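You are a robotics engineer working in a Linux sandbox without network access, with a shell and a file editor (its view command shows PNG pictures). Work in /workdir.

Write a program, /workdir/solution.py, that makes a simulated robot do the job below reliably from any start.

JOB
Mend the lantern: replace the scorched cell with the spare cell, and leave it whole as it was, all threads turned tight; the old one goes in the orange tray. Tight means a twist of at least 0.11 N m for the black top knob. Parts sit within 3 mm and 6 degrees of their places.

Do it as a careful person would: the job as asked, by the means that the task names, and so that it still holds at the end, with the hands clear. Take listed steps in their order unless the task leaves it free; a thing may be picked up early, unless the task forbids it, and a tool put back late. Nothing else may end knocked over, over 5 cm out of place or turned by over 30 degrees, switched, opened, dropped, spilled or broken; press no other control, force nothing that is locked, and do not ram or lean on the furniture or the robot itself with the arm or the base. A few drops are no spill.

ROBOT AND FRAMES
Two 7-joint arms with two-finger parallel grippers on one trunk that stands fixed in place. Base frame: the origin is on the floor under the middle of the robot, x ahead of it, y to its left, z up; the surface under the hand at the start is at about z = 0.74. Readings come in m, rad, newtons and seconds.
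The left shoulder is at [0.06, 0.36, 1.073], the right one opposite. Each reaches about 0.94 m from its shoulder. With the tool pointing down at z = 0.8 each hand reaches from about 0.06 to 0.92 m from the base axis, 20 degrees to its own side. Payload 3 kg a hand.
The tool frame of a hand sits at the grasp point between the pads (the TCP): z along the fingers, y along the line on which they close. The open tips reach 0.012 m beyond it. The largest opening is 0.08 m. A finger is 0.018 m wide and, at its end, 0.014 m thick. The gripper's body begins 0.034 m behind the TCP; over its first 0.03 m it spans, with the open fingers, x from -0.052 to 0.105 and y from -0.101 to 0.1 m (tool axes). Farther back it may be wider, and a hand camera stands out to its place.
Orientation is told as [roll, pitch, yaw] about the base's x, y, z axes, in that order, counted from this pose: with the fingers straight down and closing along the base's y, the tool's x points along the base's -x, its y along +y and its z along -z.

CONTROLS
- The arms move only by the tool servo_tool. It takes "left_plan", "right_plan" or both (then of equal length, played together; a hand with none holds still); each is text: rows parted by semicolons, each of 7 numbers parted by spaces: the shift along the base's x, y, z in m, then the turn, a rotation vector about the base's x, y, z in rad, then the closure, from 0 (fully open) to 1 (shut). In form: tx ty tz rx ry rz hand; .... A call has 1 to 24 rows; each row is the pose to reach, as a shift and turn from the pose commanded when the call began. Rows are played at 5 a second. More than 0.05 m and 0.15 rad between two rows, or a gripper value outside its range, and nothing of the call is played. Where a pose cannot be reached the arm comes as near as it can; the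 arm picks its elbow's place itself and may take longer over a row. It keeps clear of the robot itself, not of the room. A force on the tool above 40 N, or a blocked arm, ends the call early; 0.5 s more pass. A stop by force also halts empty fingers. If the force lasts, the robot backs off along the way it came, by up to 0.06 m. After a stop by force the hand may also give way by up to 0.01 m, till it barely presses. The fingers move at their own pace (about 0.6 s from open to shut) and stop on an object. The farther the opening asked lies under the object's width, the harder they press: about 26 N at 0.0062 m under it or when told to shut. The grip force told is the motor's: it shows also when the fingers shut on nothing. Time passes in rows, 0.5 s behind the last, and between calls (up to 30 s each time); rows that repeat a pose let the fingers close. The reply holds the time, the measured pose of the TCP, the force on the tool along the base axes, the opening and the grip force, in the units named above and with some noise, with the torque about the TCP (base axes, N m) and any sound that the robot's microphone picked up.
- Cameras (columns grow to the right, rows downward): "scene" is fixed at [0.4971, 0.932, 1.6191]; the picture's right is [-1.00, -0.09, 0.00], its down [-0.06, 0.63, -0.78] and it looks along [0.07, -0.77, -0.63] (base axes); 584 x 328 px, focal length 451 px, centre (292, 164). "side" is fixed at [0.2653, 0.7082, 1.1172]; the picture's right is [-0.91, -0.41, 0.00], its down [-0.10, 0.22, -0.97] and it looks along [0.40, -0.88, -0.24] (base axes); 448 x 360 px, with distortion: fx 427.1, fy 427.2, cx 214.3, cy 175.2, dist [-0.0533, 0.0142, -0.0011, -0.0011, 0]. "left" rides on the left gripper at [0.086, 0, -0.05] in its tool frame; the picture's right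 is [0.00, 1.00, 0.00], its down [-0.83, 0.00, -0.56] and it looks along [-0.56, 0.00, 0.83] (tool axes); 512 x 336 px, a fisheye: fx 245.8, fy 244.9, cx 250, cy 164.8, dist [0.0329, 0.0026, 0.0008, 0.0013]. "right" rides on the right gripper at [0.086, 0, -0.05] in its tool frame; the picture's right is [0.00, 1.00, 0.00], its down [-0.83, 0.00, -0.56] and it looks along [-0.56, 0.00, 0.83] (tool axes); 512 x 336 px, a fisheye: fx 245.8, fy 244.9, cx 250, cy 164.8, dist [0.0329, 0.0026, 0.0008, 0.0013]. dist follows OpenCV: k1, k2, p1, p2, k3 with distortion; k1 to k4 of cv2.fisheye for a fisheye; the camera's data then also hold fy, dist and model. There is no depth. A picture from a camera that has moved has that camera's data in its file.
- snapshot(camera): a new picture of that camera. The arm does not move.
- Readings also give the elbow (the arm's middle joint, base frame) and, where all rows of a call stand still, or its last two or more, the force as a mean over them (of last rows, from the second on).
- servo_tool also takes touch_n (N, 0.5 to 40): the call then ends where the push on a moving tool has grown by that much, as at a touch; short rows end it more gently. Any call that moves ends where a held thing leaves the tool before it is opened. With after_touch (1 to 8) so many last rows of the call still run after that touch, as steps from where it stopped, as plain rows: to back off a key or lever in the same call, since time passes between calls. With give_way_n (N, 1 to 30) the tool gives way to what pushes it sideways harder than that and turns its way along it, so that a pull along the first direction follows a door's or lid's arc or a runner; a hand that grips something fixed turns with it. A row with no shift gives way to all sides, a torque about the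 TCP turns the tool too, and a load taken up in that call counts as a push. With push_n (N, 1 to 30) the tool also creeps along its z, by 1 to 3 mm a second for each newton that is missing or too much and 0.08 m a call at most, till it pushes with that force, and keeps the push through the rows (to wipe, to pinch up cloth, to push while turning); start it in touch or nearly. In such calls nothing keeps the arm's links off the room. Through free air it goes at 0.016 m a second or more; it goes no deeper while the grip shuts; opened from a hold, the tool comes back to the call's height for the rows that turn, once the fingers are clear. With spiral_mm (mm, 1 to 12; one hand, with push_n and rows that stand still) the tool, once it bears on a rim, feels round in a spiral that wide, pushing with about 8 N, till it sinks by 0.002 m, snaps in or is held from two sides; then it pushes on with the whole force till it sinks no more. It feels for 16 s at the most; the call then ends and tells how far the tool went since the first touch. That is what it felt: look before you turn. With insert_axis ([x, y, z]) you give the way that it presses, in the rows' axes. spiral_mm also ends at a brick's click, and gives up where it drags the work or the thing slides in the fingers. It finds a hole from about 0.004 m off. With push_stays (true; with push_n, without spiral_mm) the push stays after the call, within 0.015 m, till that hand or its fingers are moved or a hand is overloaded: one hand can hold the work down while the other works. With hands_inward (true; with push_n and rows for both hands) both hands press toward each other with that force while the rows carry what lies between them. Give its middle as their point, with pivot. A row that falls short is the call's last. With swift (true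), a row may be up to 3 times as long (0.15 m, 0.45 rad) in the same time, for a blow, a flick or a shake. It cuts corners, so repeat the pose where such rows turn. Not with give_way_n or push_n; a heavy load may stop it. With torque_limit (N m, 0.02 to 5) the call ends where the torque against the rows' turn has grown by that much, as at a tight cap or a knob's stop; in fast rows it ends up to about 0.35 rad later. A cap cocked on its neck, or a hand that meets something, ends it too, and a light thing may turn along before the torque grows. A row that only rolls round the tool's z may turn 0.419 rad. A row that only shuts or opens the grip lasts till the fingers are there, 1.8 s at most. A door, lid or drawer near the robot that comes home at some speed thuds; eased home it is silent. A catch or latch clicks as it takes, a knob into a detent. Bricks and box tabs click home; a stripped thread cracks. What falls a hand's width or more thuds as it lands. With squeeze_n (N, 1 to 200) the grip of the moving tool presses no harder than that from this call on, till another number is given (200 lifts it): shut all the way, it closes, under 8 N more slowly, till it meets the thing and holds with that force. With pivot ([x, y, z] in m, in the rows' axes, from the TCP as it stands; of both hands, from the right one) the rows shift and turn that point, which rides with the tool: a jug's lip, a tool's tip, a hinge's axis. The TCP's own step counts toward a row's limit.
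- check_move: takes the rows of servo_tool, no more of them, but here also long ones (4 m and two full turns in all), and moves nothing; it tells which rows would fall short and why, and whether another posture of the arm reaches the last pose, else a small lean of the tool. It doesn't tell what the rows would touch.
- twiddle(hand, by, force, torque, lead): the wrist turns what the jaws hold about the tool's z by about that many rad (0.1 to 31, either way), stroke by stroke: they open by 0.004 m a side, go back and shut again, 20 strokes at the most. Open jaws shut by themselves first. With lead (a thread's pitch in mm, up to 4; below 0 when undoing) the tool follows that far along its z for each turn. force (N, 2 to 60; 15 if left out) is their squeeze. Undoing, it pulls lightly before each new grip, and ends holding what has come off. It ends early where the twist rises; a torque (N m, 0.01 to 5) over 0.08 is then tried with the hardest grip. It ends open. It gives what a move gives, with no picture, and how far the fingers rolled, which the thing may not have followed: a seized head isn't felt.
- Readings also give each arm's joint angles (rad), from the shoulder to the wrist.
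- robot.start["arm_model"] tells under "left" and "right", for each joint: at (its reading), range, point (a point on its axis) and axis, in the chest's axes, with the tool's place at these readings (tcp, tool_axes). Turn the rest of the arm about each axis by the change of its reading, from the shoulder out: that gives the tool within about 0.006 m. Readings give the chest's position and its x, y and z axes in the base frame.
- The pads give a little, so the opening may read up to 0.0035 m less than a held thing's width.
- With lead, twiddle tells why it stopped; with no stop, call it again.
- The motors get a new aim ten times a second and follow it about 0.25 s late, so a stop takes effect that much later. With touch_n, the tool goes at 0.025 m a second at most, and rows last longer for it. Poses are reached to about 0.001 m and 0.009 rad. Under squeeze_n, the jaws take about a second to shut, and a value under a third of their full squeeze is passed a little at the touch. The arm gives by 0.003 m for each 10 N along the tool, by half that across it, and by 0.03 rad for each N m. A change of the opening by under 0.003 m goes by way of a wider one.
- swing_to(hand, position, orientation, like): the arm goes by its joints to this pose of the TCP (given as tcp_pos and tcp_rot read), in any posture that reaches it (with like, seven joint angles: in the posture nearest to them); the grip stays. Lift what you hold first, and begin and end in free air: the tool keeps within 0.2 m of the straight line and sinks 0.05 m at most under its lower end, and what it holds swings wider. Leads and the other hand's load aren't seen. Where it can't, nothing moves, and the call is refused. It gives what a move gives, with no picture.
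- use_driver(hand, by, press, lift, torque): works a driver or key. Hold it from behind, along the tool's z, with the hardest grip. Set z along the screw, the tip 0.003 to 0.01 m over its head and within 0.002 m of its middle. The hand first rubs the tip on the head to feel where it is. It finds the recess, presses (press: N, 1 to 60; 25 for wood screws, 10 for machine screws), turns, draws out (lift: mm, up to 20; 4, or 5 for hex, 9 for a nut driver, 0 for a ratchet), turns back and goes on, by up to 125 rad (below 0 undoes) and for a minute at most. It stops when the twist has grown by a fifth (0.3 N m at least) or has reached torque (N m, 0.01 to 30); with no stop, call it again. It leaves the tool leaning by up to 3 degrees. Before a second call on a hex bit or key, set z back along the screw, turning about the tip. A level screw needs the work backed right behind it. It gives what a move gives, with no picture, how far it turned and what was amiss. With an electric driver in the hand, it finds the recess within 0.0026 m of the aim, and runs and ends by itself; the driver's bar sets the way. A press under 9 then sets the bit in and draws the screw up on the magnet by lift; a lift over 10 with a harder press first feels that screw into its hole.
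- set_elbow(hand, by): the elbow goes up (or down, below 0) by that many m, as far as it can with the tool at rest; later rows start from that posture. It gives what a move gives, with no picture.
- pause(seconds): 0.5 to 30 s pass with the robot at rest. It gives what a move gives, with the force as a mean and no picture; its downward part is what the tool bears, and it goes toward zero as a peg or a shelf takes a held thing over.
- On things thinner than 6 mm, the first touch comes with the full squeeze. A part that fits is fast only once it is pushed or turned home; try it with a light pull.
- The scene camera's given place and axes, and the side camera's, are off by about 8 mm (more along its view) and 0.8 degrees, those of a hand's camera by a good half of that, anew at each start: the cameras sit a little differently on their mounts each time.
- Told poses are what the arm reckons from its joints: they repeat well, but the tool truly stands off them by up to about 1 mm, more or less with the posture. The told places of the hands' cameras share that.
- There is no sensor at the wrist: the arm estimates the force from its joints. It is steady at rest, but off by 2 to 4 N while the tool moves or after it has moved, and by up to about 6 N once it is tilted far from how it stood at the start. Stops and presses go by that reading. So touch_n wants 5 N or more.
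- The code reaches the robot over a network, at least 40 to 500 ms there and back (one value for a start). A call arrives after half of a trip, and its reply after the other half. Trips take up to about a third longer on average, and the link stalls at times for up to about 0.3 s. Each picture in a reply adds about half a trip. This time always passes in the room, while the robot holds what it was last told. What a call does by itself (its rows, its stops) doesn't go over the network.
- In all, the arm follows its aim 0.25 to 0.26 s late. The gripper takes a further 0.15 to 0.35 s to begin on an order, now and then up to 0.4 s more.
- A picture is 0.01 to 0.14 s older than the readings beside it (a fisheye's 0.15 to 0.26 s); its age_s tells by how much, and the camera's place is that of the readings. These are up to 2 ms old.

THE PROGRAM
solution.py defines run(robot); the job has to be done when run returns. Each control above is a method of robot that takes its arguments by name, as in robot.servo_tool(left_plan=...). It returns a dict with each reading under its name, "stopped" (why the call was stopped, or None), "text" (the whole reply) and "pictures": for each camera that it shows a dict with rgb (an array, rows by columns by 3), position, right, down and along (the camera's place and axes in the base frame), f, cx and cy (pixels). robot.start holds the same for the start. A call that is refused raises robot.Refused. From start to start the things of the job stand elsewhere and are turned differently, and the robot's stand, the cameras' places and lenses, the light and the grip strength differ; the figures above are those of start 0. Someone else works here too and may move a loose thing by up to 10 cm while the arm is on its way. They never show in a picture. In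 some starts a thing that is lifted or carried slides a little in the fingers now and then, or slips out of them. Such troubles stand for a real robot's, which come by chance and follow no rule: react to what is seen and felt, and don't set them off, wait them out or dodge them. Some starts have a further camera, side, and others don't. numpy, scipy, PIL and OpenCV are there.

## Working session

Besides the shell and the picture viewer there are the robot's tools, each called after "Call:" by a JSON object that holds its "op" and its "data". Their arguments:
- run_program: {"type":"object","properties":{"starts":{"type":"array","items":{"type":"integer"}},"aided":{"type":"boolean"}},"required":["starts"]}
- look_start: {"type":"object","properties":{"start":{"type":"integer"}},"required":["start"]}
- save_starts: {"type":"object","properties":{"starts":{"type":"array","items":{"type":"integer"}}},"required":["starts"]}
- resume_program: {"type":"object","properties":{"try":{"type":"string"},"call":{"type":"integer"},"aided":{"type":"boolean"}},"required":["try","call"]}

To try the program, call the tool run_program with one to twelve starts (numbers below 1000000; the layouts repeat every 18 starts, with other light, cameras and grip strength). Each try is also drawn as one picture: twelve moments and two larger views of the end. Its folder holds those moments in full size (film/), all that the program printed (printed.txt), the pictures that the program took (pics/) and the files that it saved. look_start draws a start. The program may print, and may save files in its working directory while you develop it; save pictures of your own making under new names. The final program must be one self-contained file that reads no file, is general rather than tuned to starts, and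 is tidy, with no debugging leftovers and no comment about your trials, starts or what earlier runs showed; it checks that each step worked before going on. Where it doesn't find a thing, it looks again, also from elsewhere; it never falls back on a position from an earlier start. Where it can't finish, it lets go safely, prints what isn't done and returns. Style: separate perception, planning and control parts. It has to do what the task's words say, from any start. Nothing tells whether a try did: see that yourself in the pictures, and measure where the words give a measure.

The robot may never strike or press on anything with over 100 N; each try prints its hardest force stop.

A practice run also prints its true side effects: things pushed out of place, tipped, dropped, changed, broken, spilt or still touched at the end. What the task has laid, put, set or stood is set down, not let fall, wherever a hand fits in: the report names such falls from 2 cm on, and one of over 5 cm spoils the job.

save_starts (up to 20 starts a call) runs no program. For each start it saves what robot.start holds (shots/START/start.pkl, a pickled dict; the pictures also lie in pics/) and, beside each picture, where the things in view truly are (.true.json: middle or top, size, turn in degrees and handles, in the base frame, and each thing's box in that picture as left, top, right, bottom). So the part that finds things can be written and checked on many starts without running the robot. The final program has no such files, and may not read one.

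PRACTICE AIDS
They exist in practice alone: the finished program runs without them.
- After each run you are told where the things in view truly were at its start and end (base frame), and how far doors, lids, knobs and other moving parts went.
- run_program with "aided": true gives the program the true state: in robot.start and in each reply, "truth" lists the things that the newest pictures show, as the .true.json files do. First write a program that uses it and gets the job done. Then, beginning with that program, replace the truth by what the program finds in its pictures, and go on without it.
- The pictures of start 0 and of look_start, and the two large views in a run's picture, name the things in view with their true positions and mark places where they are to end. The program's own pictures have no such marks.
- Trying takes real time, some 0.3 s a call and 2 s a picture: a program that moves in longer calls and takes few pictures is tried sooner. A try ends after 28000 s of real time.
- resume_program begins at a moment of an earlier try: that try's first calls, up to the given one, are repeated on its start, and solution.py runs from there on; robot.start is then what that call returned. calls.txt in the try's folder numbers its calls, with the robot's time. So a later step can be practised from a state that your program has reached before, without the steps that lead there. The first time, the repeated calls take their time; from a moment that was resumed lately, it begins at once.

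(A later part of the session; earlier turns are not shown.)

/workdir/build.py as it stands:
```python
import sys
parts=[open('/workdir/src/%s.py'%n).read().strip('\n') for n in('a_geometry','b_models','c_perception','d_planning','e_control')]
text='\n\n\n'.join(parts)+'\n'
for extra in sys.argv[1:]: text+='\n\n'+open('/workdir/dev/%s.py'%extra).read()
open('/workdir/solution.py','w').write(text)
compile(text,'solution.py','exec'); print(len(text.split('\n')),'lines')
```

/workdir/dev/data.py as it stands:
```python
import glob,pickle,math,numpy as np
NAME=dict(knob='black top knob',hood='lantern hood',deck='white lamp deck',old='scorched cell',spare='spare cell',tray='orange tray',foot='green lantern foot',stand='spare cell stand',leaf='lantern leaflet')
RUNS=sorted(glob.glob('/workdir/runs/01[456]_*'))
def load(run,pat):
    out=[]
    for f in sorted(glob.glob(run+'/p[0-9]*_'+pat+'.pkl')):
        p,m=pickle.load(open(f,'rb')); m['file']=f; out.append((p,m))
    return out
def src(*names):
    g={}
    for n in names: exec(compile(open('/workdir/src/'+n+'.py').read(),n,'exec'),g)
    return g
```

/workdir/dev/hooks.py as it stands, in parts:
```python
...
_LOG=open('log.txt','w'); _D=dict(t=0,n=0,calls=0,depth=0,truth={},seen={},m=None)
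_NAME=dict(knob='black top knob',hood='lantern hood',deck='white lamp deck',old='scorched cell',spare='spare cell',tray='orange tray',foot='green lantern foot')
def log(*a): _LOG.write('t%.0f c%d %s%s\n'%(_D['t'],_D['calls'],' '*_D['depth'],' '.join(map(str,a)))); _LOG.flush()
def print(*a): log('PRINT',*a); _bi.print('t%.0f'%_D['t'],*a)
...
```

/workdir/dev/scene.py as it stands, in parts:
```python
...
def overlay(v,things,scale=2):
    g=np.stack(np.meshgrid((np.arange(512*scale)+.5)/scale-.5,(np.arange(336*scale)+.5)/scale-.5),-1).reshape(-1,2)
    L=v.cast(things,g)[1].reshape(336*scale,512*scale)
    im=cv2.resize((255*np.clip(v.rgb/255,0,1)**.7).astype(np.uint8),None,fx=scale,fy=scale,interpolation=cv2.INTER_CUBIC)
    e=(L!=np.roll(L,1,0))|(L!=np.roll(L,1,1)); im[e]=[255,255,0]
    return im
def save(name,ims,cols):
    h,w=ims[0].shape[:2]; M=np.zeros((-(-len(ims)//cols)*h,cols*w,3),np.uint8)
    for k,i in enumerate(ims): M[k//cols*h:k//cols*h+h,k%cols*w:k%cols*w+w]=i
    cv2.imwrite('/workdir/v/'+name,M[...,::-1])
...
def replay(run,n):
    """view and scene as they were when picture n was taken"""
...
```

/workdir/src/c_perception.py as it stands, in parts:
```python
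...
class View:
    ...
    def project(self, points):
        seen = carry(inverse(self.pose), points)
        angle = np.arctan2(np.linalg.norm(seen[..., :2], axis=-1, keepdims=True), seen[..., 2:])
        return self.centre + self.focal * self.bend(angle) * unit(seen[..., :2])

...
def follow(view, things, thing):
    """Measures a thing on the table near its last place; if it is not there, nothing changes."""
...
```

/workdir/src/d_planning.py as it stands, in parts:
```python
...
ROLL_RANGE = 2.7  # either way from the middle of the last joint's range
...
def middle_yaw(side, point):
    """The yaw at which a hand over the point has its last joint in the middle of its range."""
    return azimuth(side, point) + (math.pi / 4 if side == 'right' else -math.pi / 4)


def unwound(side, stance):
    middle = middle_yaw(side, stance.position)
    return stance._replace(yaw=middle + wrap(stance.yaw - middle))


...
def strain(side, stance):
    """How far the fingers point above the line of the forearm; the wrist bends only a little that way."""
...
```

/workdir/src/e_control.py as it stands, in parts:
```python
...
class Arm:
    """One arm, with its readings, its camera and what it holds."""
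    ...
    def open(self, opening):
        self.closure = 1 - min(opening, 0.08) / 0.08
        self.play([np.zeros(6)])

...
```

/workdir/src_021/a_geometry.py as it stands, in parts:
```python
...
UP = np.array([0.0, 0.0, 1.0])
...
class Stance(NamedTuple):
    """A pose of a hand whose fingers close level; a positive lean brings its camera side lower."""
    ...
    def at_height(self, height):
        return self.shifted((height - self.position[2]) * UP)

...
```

```bash
cd /workdir/dev && cat > t16.py <<'E'
from scene import *
ims=[]
for n in(61,62,63,66):
    v,S,m=replay('024_start24',n); im=overlay(v,[],3); c=(v.project(S.foot.position+.07*UP)*3).astype(int)
    x0,y0=np.clip(c[0]-250,0,1536-500),np.clip(c[1]-250,0,1008-500)
    ims.append(im[y0:y0+500,x0:x0+500]); print(m['all']['scorched cell'])
save('t16.png',ims,2)
E
python t16.py
```

```text
{'name': 'scorched cell', 'centre': [0.669, -0.016, 0.786], 'size': [0.018, 0.018, 0.065], 'yaw': -164.0, 'tilt': 0, 'foot_top_z': [0.754, 0.819]}
{'name': 'scorched cell', 'centre': [0.669, -0.016, 0.814], 'size': [0.018, 0.018, 0.065], 'yaw': -163.0, 'tilt': 9, 'foot_top_z': [0.78, 0.847]}
{'name': 'scorched cell', 'centre': [0.669, -0.016, 0.814], 'size': [0.018, 0.018, 0.065], 'yaw': -163.0, 'tilt': 9, 'foot_top_z': [0.78, 0.847]}
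{'name': 'scorched cell', 'centre': [0.669, -0.016, 0.814], 'size': [0.018, 0.018, 0.065], 'yaw': -163.0, 'tilt': 9, 'foot_top_z': [0.78, 0.847]}
```

View /workdir/v/t16.png

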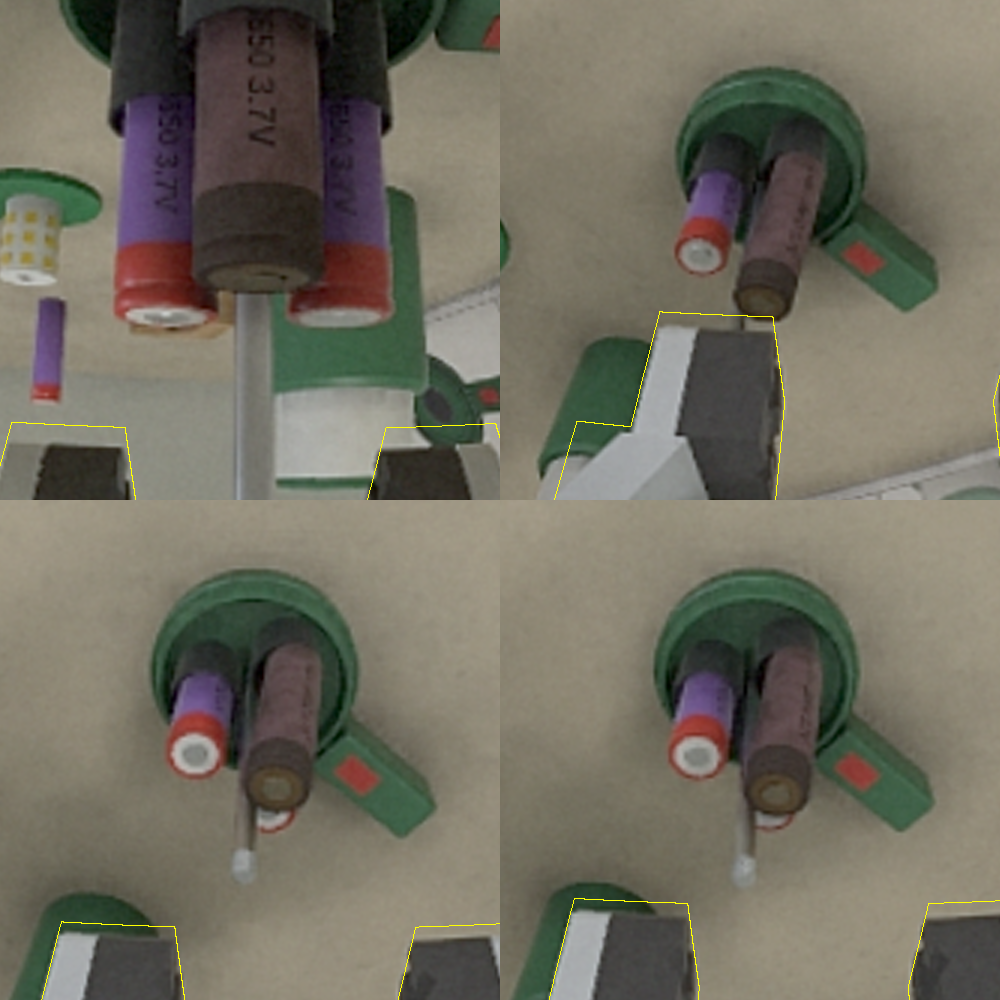

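```bash
cd /workdir && cat > dev/probe_elbow.py <<'E'
def run(robot):
    out=open('log.txt','w'); side='left'
    last={}
    read=Arm.read
    def read2(self,reply): read(self,reply); last.update(reply)
    Arm.read=read2
    arm=Arm(robot,side)
    def st(): return 'ey%+.3f ez%.3f q3 %+.2f q5 %+.2f q6 %+.2f'%(last[side+'_elbow'][1]-.36,last[side+'_elbow'][2],*np.array(last[side+'_joint angles'])[[2,4,5]])
    def lift():
        try: r=robot.set_elbow(hand=side,by=0.15); arm.read(r); return r
        except robot.Refused as e: out.write('REFUSED %s\n'%e)
    first=True
    for d in(.44,.5,.56,.64):
        for lean in(35,-50):
            for phi in(-120,-90,-60,-30,-10,10,30,60,90,120):
                p=np.array([.06+d,.36,.79])
                s=unwound(side,Stance(p,math.radians(phi)+math.pi*(lean<0),math.radians(lean)))
                if abs(s.yaw-middle_yaw(side,p))>ROLL_RANGE: continue
                try:
                    arm.follow([s.at_height(.92)._replace(lean=0)]); r=lift(); a=st()
                    if first and r: out.write(r['text']+'\n'); first=False
                    arm.follow([s.at_height(.92),s]); b=st(); t0=last['t']; lift(); c=st(); t1=last['t']
                    arm.follow([s.at_height(.92),s.at_height(.92)._replace(lean=0)]); e=st()
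                    out.write('d%.2f l%d phi%4d strain%.2f | start %s | there %s | lifted(%.1fs) %s | back %s\n'%(d,lean,phi,strain(side,s),a[:8],b,t1-t0,c,e[:8]))
                except Mishap as m: out.write('d%.2f l%d phi%d %s %s\n'%(d,lean,phi,m,st()))
                out.flush()
E
python build.py probe_elbow
```

```text
1854 lines
```

Call:
{"op": "run_program", "data": {"starts": [16], "aided": true}}

```text
start 16: the program ran to its end; ended at 709 s after 332 calls; force stops 4, the hardest at 40 N; side effects: none; picture: runs/025_start16/film.png
truly, at the start (base frame, m): green lantern foot middle [0.66, -0.302, 0.806], turned -61.0 degrees; spare cell middle [0.696, -0.148, 0.772], turned 129.0 degrees; lantern hood middle [0.672, -0.324, 0.809], turned -61.0 degrees; black top knob middle [0.672, -0.324, 0.874], turned -61.0 degrees; scrap top [0.83, -0.026, 0.744], turned -90.0 degrees; orange tray middle [0.83, -0.026, 0.754], turned -90.0 degrees; spare cell stand middle [0.73, -0.476, 0.752], turned -90.0 degrees
truly, at the end (base frame, m): green lantern foot middle [0.66, -0.302, 0.806], turned -61.0 degrees; spare cell middle [0.696, -0.148, 0.772], turned 129.0 degrees; lantern hood middle [0.672, -0.324, 0.809], turned -61.0 degrees; black top knob middle [0.672, -0.324, 0.874], turned -61.0 degrees; scrap top [0.83, -0.026, 0.744], turned -90.0 degrees; black terminal lug middle [0.58, 0.554, 0.76], turned -90.0 degrees; copper link middle [0.505, 0.55, 0.745], turned -90.0 degrees; red terminal lug middle [0.58, 0.651, 0.76], turned -90.0 degrees; spare cell stand middle [0.73, -0.476, 0.752], turned -90.0 degrees; orange tray middle [0.83, -0.026, 0.754], turned -90.0 degrees
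```

```bash
cd /workdir && cat runs/025_start16/log.txt | cut -c1-200
```

```text
t: 5.2
left_tcp_pos: [0.5001, 0.3598, 0.9202]
left_tcp_rot: [0.002, 0.004, -2.091]
left_wrist_force: [0.8, -0.6, 0.8]
left_ft_torque: [0.13, -0.01, 0.03]
left_width: 0.0801
left_finger_force: 0.1
left_joint angles: [0.07, -0.061, -0.07, 2.59, -0.012, 0.611, -2.082]
left_elbow: [0.123, 0.3609, 1.393]
left hand out of reach, approached as far as the arm can: row 1
right_tcp_pos: [0.4402, -0.4649, 1.0491]
right_tcp_rot: [0.0, 0.0, -0.002]
right_wrist_force: [0.4, -0.3, -1.1]
right_ft_torque: [0.0, -0.05, 0.31]
right_width: 0.0801
right_finger_force: 0.1
right_joint angles: [-0.262, -0.445, -0.007, 2.585, -0.003, 1.0, -0.265]
right_elbow: [0.0002, -0.345, 1.3938]
chest position: [0.0002, -0.0001, 1.073]
chest axes: [[1.0, 0.0, 0.0], [0.0, 1.0, 0.0], [0.0, 0.0, 1.0]]
d0.44 l35 phi-120 strain-0.66 | start ey+0.001 | there ey+0.017 ez1.323 q3 -0.10 q5 +0.65 q6 +0.95 | lifted(0.8s) ey+0.017 ez1.323 q3 -0.10 q5 +0.65 q6 +0.95 | back ey+0.001
d0.44 l35 phi -90 strain-0.33 | start ey+0.001 | there ey+0.010 ez1.336 q3 -0.14 q5 +1.07 q6 +0.77 | lifted(0.8s) ey+0.010 ez1.336 q3 -0.14 q5 +1.07 q6 +0.77 | back ey+0.001
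d0.44 l35 phi -60 strain0.12 | start ey+0.001 | there ey-0.005 ez1.345 q3 -0.18 q5 +1.60 q6 +0.59 | lifted(0.9s) ey-0.005 ez1.345 q3 -0.18 q5 +1.60 q6 +0.59 | back ey+0.001
d0.44 l35 phi -30 strain0.54 | start ey+0.001 | there ey-0.038 ez1.345 q3 -0.33 q5 +2.21 q6 +0.45 | lifted(0.9s) ey-0.038 ez1.345 q3 -0.33 q5 +2.21 q6 +0.45 | back ey+0.002
d0.44 l35 phi -10 strain0.69 | start ey+0.001 | there ey-0.111 ez1.330 q3 -0.72 q5 +2.54 q6 +0.42 | lifted(1.1s) ey-0.083 ez1.337 q3 -0.57 q5 +2.60 q6 +0.38 | back ey-0.203
d0.44 l35 phi  10 strain0.69 | start ey-0.034 | there ey-0.300 ez1.182 q3 -1.11 q5 +2.44 q6 +0.61 | lifted(1.7s) ey-0.160 ez1.308 q3 -0.83 q5 +2.82 q6 +0.27 | back ey-0.183
d0.44 l35 phi  30 strain0.54 | start ey-0.054 | there ey-0.171 ez1.282 q3 -0.73 q5 +0.13 q6 -0.53 | lifted(1.0s) ey-0.156 ez1.288 q3 -0.62 q5 +0.28 q6 -0.54 | back ey-0.105
d0.44 l35 phi  60 strain0.12 | start ey-0.057 | there ey-0.231 ez1.265 q3 -0.95 q5 +0.28 q6 -0.04 | lifted(1.5s) ey-0.211 ez1.281 q3 -1.05 q5 -0.39 q6 -0.03 | back ey-0.028
d0.44 l35 phi  90 strain-0.33 | start ey-0.030 | there ey-0.234 ez1.262 q3 -1.01 q5 +0.23 q6 +0.44 | lifted(1.3s) ey-0.184 ez1.297 q3 -0.92 q5 -0.21 q6 +0.44 | back ey-0.061
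d0.44 l-50 phi-120 strain-0.76 | start ey-0.046 | there ey+0.191 ez1.260 q3 -2.37 q5 +0.10 q6 +1.03 | lifted(1.1s) ey+0.132 ez1.286 q3 -2.65 q5 +0.36 q6 +1.08 | back ey-0.026
d0.44 l-50 phi -90 strain-0.40 | start ey-0.034 | there ey+0.152 ez1.304 q3 -2.48 q5 +0.75 q6 +0.74 | lifted(1.0s) ey+0.134 ez1.310 q3 -2.57 q5 +0.82 q6 +0.79 | back ey-0.029
d0.44 l-50 phi-10 the left arm has fallen short ey-0.016 ez1.396 q3 -2.79 q5 +0.44 q6 +0.15
d0.44 l-50 phi10 the left arm has fallen short ey-0.071 ez1.378 q3 -1.28 q5 +0.07 q6 -0.57
d0.44 l-50 phi  30 strain0.74 | start ey-0.051 | there ey+0.144 ez1.308 q3 -2.16 q5 -2.42 q6 +1.05 | lifted(1.2s) ey+0.071 ez1.336 q3 -2.45 q5 -2.38 q6 +0.89 | back ey-0.014
d0.44 l-50 phi  60 strain0.17 | start ey-0.023 | there ey-0.279 ez1.215 q3 -1.13 q5 -0.51 q6 +0.02 | lifted(2.2s) ey-0.102 ez1.330 q3 -0.52 q5 -1.56 q6 +0.63 | back ey+0.022
d0.44 l-50 phi  90 strain-0.40 | start ey+0.019 | there ey-0.130 ez1.311 q3 -0.54 q5 -0.83 q6 +0.81 | lifted(1.1s) ey-0.107 ez1.315 q3 -0.39 q5 -0.91 q6 +0.86 | back ey+0.013
d0.44 l-50 phi 120 strain-0.76 | start ey+0.011 | there ey-0.114 ez1.290 q3 -0.39 q5 -0.44 q6 +1.11 | lifted(1.1s) ey-0.082 ez1.295 q3 -0.19 q5 -0.55 q6 +1.16 | back ey+0.006
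d0.50 l35 phi-120 strain-0.71 | start ey-0.008 | there ey+0.005 ez1.296 q3 -0.19 q5 +0.68 q6 +1.05 | lifted(0.9s) ey+0.005 ez1.296 q3 -0.19 q5 +0.68 q6 +1.05 | back ey-0.007
d0.50 l35 phi -90 strain-0.39 | start ey-0.008 | there ey+0.004 ez1.315 q3 -0.19 q5 +1.03 q6 +0.84 | lifted(0.9s) ey+0.004 ez1.315 q3 -0.19 q5 +1.03 q6 +0.84 | back ey-0.008
d0.50 l35 phi -60 strain0.04 | start ey-0.009 | there ey-0.013 ez1.326 q3 -0.21 q5 +1.51 q6 +0.62 | lifted(0.9s) ey-0.013 ez1.326 q3 -0.21 q5 +1.51 q6 +0.62 | back ey-0.010
d0.50 l35 phi -30 strain0.44 | start ey-0.010 | there ey-0.036 ez1.326 q3 -0.24 q5 +2.09 q6 +0.41 | lifted(0.8s) ey-0.036 ez1.326 q3 -0.24 q5 +2.09 q6 +0.41 | back ey-0.011
d0.50 l35 phi -10 strain0.58 | start ey-0.011 | there ey-0.055 ez1.321 q3 -0.30 q5 +2.57 q6 +0.27 | lifted(0.8s) ey-0.055 ez1.321 q3 -0.30 q5 +2.57 q6 +0.27 | back ey-0.008
d0.50 l35 phi  10 strain0.58 | start ey-0.008 | there ey+0.177 ez1.283 q3 +0.89 q5 -2.35 q6 +0.52 | lifted(0.9s) ey+0.168 ez1.288 q3 +0.86 q5 -2.35 q6 +0.50 | back ey+0.171
d0.50 l35 phi  30 strain0.44 | start ey+0.064 | there ey+0.223 ez1.241 q3 +1.11 q5 -2.17 q6 +0.95 | lifted(0.9s) ey+0.223 ez1.242 q3 +1.11 q5 -2.16 q6 +0.95 | back ey+0.246
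d0.50 l35 phi  60 strain0.04 | start ey+0.026 | there ey-0.222 ez1.252 q3 -0.92 q5 +0.23 q6 +0.04 | lifted(1.8s) ey-0.167 ez1.288 q3 -0.92 q5 -0.74 q6 +0.10 | back ey-0.039
d0.50 l35 phi  90 strain-0.39 | start ey-0.047 | there ey-0.223 ez1.247 q3 -0.95 q5 +0.19 q6 +0.51 | lifted(1.3s) ey-0.167 ez1.284 q3 -0.80 q5 -0.25 q6 +0.52 | back ey-0.061
d0.50 l-50 phi-120 strain-0.79 | start ey-0.049 | there ey-0.047 ez1.244 q3 -0.61 q5 +0.97 q6 +1.53 | lifted(1.5s) ey+0.043 ez1.268 q3 -0.07 q5 +0.67 q6 +1.31 | back ey-0.004
d0.50 l-50 phi -90 strain-0.42 | start ey-0.005 | there ey+0.043 ez1.297 q3 -0.08 q5 +1.08 q6 +1.07 | lifted(0.8s) ey+0.043 ez1.297 q3 -0.08 q5 +1.08 q6 +1.07 | back ey-0.004
d0.50 l-50 phi -10 strain0.84 | start ey+0.004 | there ey+0.319 ez1.095 q3 +1.09 q5 -2.80 q6 +0.62 | lifted(1.1s) ey+0.307 ez1.136 q3 +1.08 q5 -2.85 q6 +0.57 | back ey+0.190
d0.50 l-50 phi  10 strain0.84 | start ey+0.068 | there ey+0.127 ez1.307 q3 +0.76 q5 -2.76 q6 +0.70 | lifted(1.2s) ey+0.078 ez1.322 q3 +0.53 q5 -2.79 q6 +0.65 | back ey+0.021
d0.50 l-50 phi  30 strain0.67 | start ey+0.021 | there ey+0.048 ez1.324 q3 +0.45 q5 -2.33 q6 +0.78 | lifted(1.4s) ey-0.008 ez1.329 q3 +0.06 q5 -2.33 q6 +0.65 | back ey+0.003
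d0.50 l-50 phi  60 strain0.13 | start ey+0.002 | there ey-0.035 ez1.319 q3 +0.02 q5 -1.62 q6 +0.81 | lifted(0.8s) ey-0.035 ez1.319 q3 +0.02 q5 -1.62 q6 +0.81 | back ey+0.002
d0.50 l-50 phi  90 strain-0.42 | start ey+0.001 | there ey-0.055 ez1.298 q3 -0.00 q5 -1.05 q6 +1.03 | lifted(0.8s) ey-0.055 ez1.298 q3 -0.00 q5 -1.05 q6 +1.03 | back ey+0.001
d0.50 l-50 phi 120 strain-0.79 | start ey+0.000 | there ey-0.056 ez1.268 q3 -0.01 q5 -0.63 q6 +1.29 | lifted(0.9s) ey-0.056 ez1.268 q3 -0.01 q5 -0.63 q6 +1.29 | back ey+0.001
d0.56 l35 phi-120 stopped in row 12 (left hand): the force on the tool passed its limit at 40 N (the readings are from after the stop); the commanded pose is now the measured one ey+0.062 ez1.280 q3 +
d0.56 l35 phi -90 strain-0.45 | start ey-0.001 | there ey+0.056 ez1.289 q3 +0.16 q5 +0.78 q6 +0.77 | lifted(0.8s) ey+0.056 ez1.290 q3 +0.16 q5 +0.78 q6 +0.77 | back ey+0.001
d0.56 l35 phi -60 strain-0.04 | start ey-0.003 | there ey+0.042 ez1.304 q3 +0.20 q5 +1.25 q6 +0.47 | lifted(0.8s) ey+0.042 ez1.304 q3 +0.20 q5 +1.25 q6 +0.47 | back ey-0.004
d0.56 l35 phi -30 strain0.34 | start ey-0.008 | there ey+0.027 ez1.301 q3 +0.26 q5 +1.95 q6 +0.17 | lifted(0.9s) ey+0.027 ez1.301 q3 +0.26 q5 +1.95 q6 +0.17 | back ey-0.006
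d0.56 l35 phi -10 strain0.47 | start ey-0.009 | there ey+0.138 ez1.245 q3 +0.85 q5 +0.65 q6 -0.56 | lifted(1.6s) ey+0.066 ez1.279 q3 +0.34 q5 +0.02 q6 -0.48 | back ey+0.035
d0.56 l35 phi  10 strain0.47 | start ey+0.031 | there ey+0.121 ez1.284 q3 +0.59 q5 -2.25 q6 +0.35 | lifted(0.8s) ey+0.121 ez1.284 q3 +0.59 q5 -2.25 q6 +0.35 | back ey+0.115
d0.56 l35 phi  30 strain0.34 | start ey+0.046 | there ey+0.165 ez1.262 q3 +0.90 q5 -2.04 q6 +0.76 | lifted(0.9s) ey+0.165 ez1.262 q3 +0.90 q5 -2.04 q6 +0.76 | back ey+0.181
d0.56 l35 phi  60 strain-0.04 | start ey+0.056 | there ey-0.120 ez1.287 q3 -0.67 q5 -0.86 q6 +0.26 | lifted(0.8s) ey-0.120 ez1.287 q3 -0.67 q5 -0.86 q6 +0.26 | back ey-0.040
d0.56 l35 phi  90 strain-0.45 | start ey-0.046 | there ey-0.199 ez1.237 q3 -0.86 q5 +0.06 q6 +0.58 | lifted(1.2s) ey-0.159 ez1.262 q3 -0.72 q5 -0.24 q6 +0.60 | back ey-0.072
d0.56 l-50 phi-120 strain-0.81 | start ey-0.027 | there ey+0.029 ez1.229 q3 -0.17 q5 +0.73 q6 +1.44 | lifted(0.9s) ey+0.029 ez1.229 q3 -0.17 q5 +0.73 q6 +1.44 | back ey-0.024
d0.56 l-50 phi -90 strain-0.46 | start ey-0.034 | there ey+0.025 ez1.268 q3 -0.20 q5 +1.11 q6 +1.16 | lifted(0.9s) ey+0.025 ez1.269 q3 -0.20 q5 +1.11 q6 +1.16 | back ey-0.029
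d0.56 l-50 phi -10 strain0.77 | start ey+0.014 | there ey+0.300 ez1.107 q3 +1.10 q5 -2.74 q6 +0.56 | lifted(1.2s) ey+0.260 ez1.183 q3 +1.01 q5 -2.85 q6 +0.46 | back ey+0.131
d0.56 l-50 phi  10 strain0.77 | start ey+0.075 | there ey+0.083 ez1.299 q3 +0.48 q5 -2.72 q6 +0.56 | lifted(1.1s) ey+0.055 ez1.304 q3 +0.34 q5 -2.75 q6 +0.53 | back ey+0.042
d0.56 l-50 phi  30 strain0.59 | start ey+0.038 | there ey+0.009 ez1.308 q3 +0.14 q5 -2.26 q6 +0.62 | lifted(0.9s) ey+0.009 ez1.308 q3 +0.14 q5 -2.26 q6 +0.62 | back ey+0.030
d0.56 l-50 phi  60 strain0.08 | start ey+0.025 | there ey-0.027 ez1.296 q3 +0.07 q5 -1.58 q6 +0.83 | lifted(0.9s) ey-0.027 ez1.297 q3 +0.07 q5 -1.58 q6 +0.83 | back ey+0.023
d0.56 l-50 phi  90 strain-0.46 | start ey+0.017 | there ey-0.049 ez1.271 q3 +0.04 q5 -1.04 q6 +1.09 | lifted(0.8s) ey-0.049 ez1.271 q3 +0.04 q5 -1.04 q6 +1.09 | back ey+0.017
d0.56 l-50 phi 120 strain-0.81 | start ey+0.011 | there ey-0.048 ez1.231 q3 +0.05 q5 -0.66 q6 +1.40 | lifted(0.8s) ey-0.048 ez1.232 q3 +0.05 q5 -0.66 q6 +1.40 | back ey+0.014
d0.64 l35 phi-120 stopped in row 12 (left hand): the force on the tool passed its limit at 40 N (the readings are from after the stop); the commanded pose is now the measured one ey+0.098 ez1.215 q3 +
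d0.64 l35 phi-90 stopped in row 12 (left hand): the force on the tool passed its limit at 40 N (the readings are from after the stop); the commanded pose is now the measured one ey+0.098 ez1.253 q3 +0
d0.64 l35 phi-60 stopped in row 12 (left hand): the force on the tool passed its limit at 40 N (the readings are from after the stop); the commanded pose is now the measured one ey+0.076 ez1.277 q3 +0
d0.64 l35 phi -30 strain0.20 | start ey-0.023 | there ey+0.067 ez1.258 q3 +0.51 q5 +1.39 q6 +0.01 | lifted(1.1s) ey+0.040 ez1.265 q3 +0.34 q5 +1.51 q6 +0.10 | back ey-0.031
d0.64 l35 phi -10 strain0.32 | start ey-0.037 | there ey+0.088 ez1.238 q3 +0.65 q5 +0.78 q6 -0.38 | lifted(1.4s) ey+0.065 ez1.251 q3 +0.42 q5 +0.33 q6 -0.34 | back ey-0.010
d0.64 l35 phi  10 strain0.32 | start ey-0.017 | there ey-0.053 ez1.255 q3 -0.28 q5 -0.05 q6 -0.32 | lifted(0.9s) ey-0.053 ez1.255 q3 -0.28 q5 -0.05 q6 -0.32 | back ey-0.016
d0.64 l35 phi  30 strain0.20 | start ey-0.022 | there ey-0.124 ez1.241 q3 -0.67 q5 -0.38 q6 -0.15 | lifted(2.1s) ey-0.026 ez1.268 q3 -0.25 q5 -1.54 q6 +0.14 | back ey+0.037
d0.64 l35 phi  60 strain-0.16 | start ey+0.025 | there ey-0.042 ez1.267 q3 -0.17 q5 -1.05 q6 +0.52 | lifted(0.9s) ey-0.042 ez1.267 q3 -0.17 q5 -1.05 q6 +0.52 | back ey+0.020
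d0.64 l35 phi  90 strain-0.55 | start ey+0.010 | there ey-0.108 ez1.236 q3 -0.44 q5 -0.41 q6 +0.78 | lifted(0.9s) ey-0.107 ez1.236 q3 -0.44 q5 -0.41 q6 +0.78 | back ey-0.046
d0.64 l-50 phi-120 strain-0.82 | start ey-0.035 | there ey+0.051 ez1.160 q3 -0.06 q5 +0.66 q6 +1.56 | lifted(0.8s) ey+0.051 ez1.160 q3 -0.06 q5 +0.66 q6 +1.56 | back ey-0.036
d0.64 l-50 phi -90 strain-0.51 | start ey-0.047 | there ey+0.042 ez1.226 q3 -0.08 q5 +1.01 q6 +1.17 | lifted(0.8s) ey+0.042 ez1.226 q3 -0.08 q5 +1.01 q6 +1.16 | back ey-0.044
d0.64 l-50 phi -10 strain0.64 | start ey+0.046 | there ey+0.269 ez1.103 q3 +1.08 q5 -2.59 q6 +0.47 | lifted(1.5s) ey+0.194 ez1.199 q3 +0.82 q5 -2.83 q6 +0.28 | back ey+0.130
d0.64 l-50 phi  10 strain0.64 | start ey+0.056 | there ey+0.133 ez1.244 q3 +0.66 q5 -2.57 q6 +0.54 | lifted(1.4s) ey+0.043 ez1.269 q3 +0.21 q5 -2.66 q6 +0.38 | back ey+0.059
d0.64 l-50 phi  30 strain0.48 | start ey+0.013 | there ey-0.118 ez1.242 q3 -0.64 q5 -2.17 q6 +0.17 | lifted(1.3s) ey-0.049 ez1.268 q3 -0.26 q5 -2.12 q6 +0.38 | back ey+0.030
d0.64 l-50 phi  60 strain-0.01 | start ey+0.020 | there ey-0.073 ez1.257 q3 -0.24 q5 -1.33 q6 +0.68 | lifted(0.8s) ey-0.072 ez1.258 q3 -0.24 q5 -1.33 q6 +0.68 | back ey+0.020
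d0.64 l-50 phi  90 strain-0.51 | start ey+0.012 | there ey-0.089 ez1.220 q3 -0.20 q5 -0.83 q6 +1.07 | lifted(0.8s) ey-0.089 ez1.221 q3 -0.20 q5 -0.83 q6 +1.07 | back ey+0.010
d0.64 l-50 phi 120 strain-0.82 | start ey+0.001 | there ey-0.079 ez1.158 q3 -0.17 q5 -0.49 q6 +1.50 | lifted(0.9s) ey-0.079 ez1.158 q3 -0.17 q5 -0.49 q6 +1.50 | back ey+0.003
```

View /workdir/runs/025_start16/film.png

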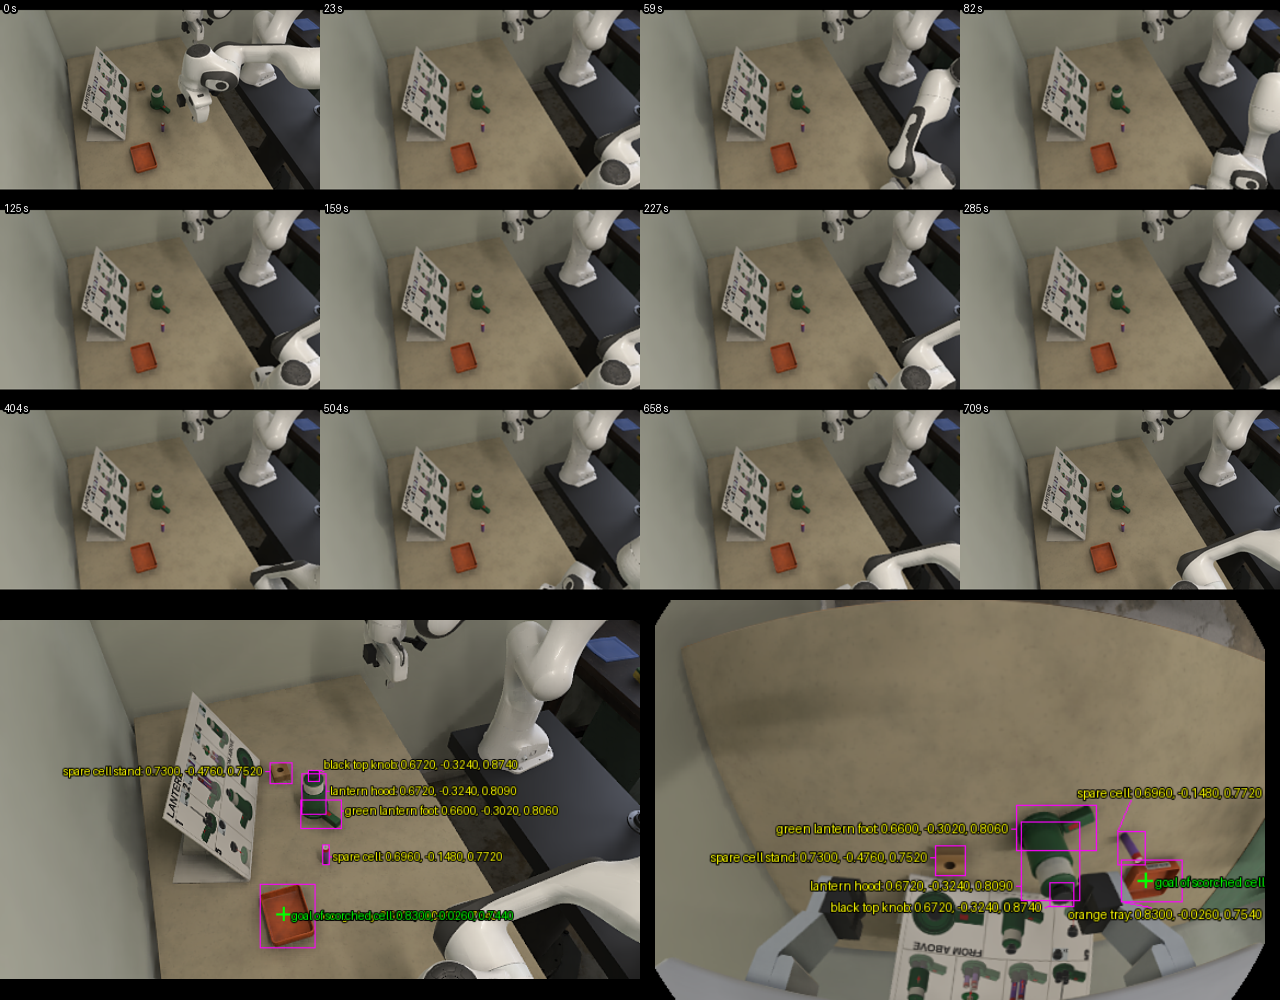

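```bash
cd /workdir && ls runs/025_start16/pics | head; ls shots | tr '\n' ' '; python - <<'E'
import cv2,numpy as np,glob
ims=[cv2.imread(f'/workdir/shots/{s}/pics/000_left.png') if glob.glob(f'/workdir/shots/{s}/pics/000_left.png') else None for s in (16,15,3,9)]
if any(i is None for i in ims):
    import pickle
    ims=[pickle.load(open(f'/workdir/shots/{s}/start.pkl','rb'))['pictures']['left']['rgb'][...,::-1] for s in (16,15,3,9)]
cv2.imwrite('/workdir/v/left4.png',np.vstack([np.hstack(ims[:2]),np.hstack(ims[2:])]))
E
```

```text
000_left.json
000_left.png
000_right.json
000_right.png
000_scene.json
000_scene.png
000_side.json
000_side.png
0 1 10 11 12 13 14 15 16 17 2 3 4 5 6 7 8 9 
```

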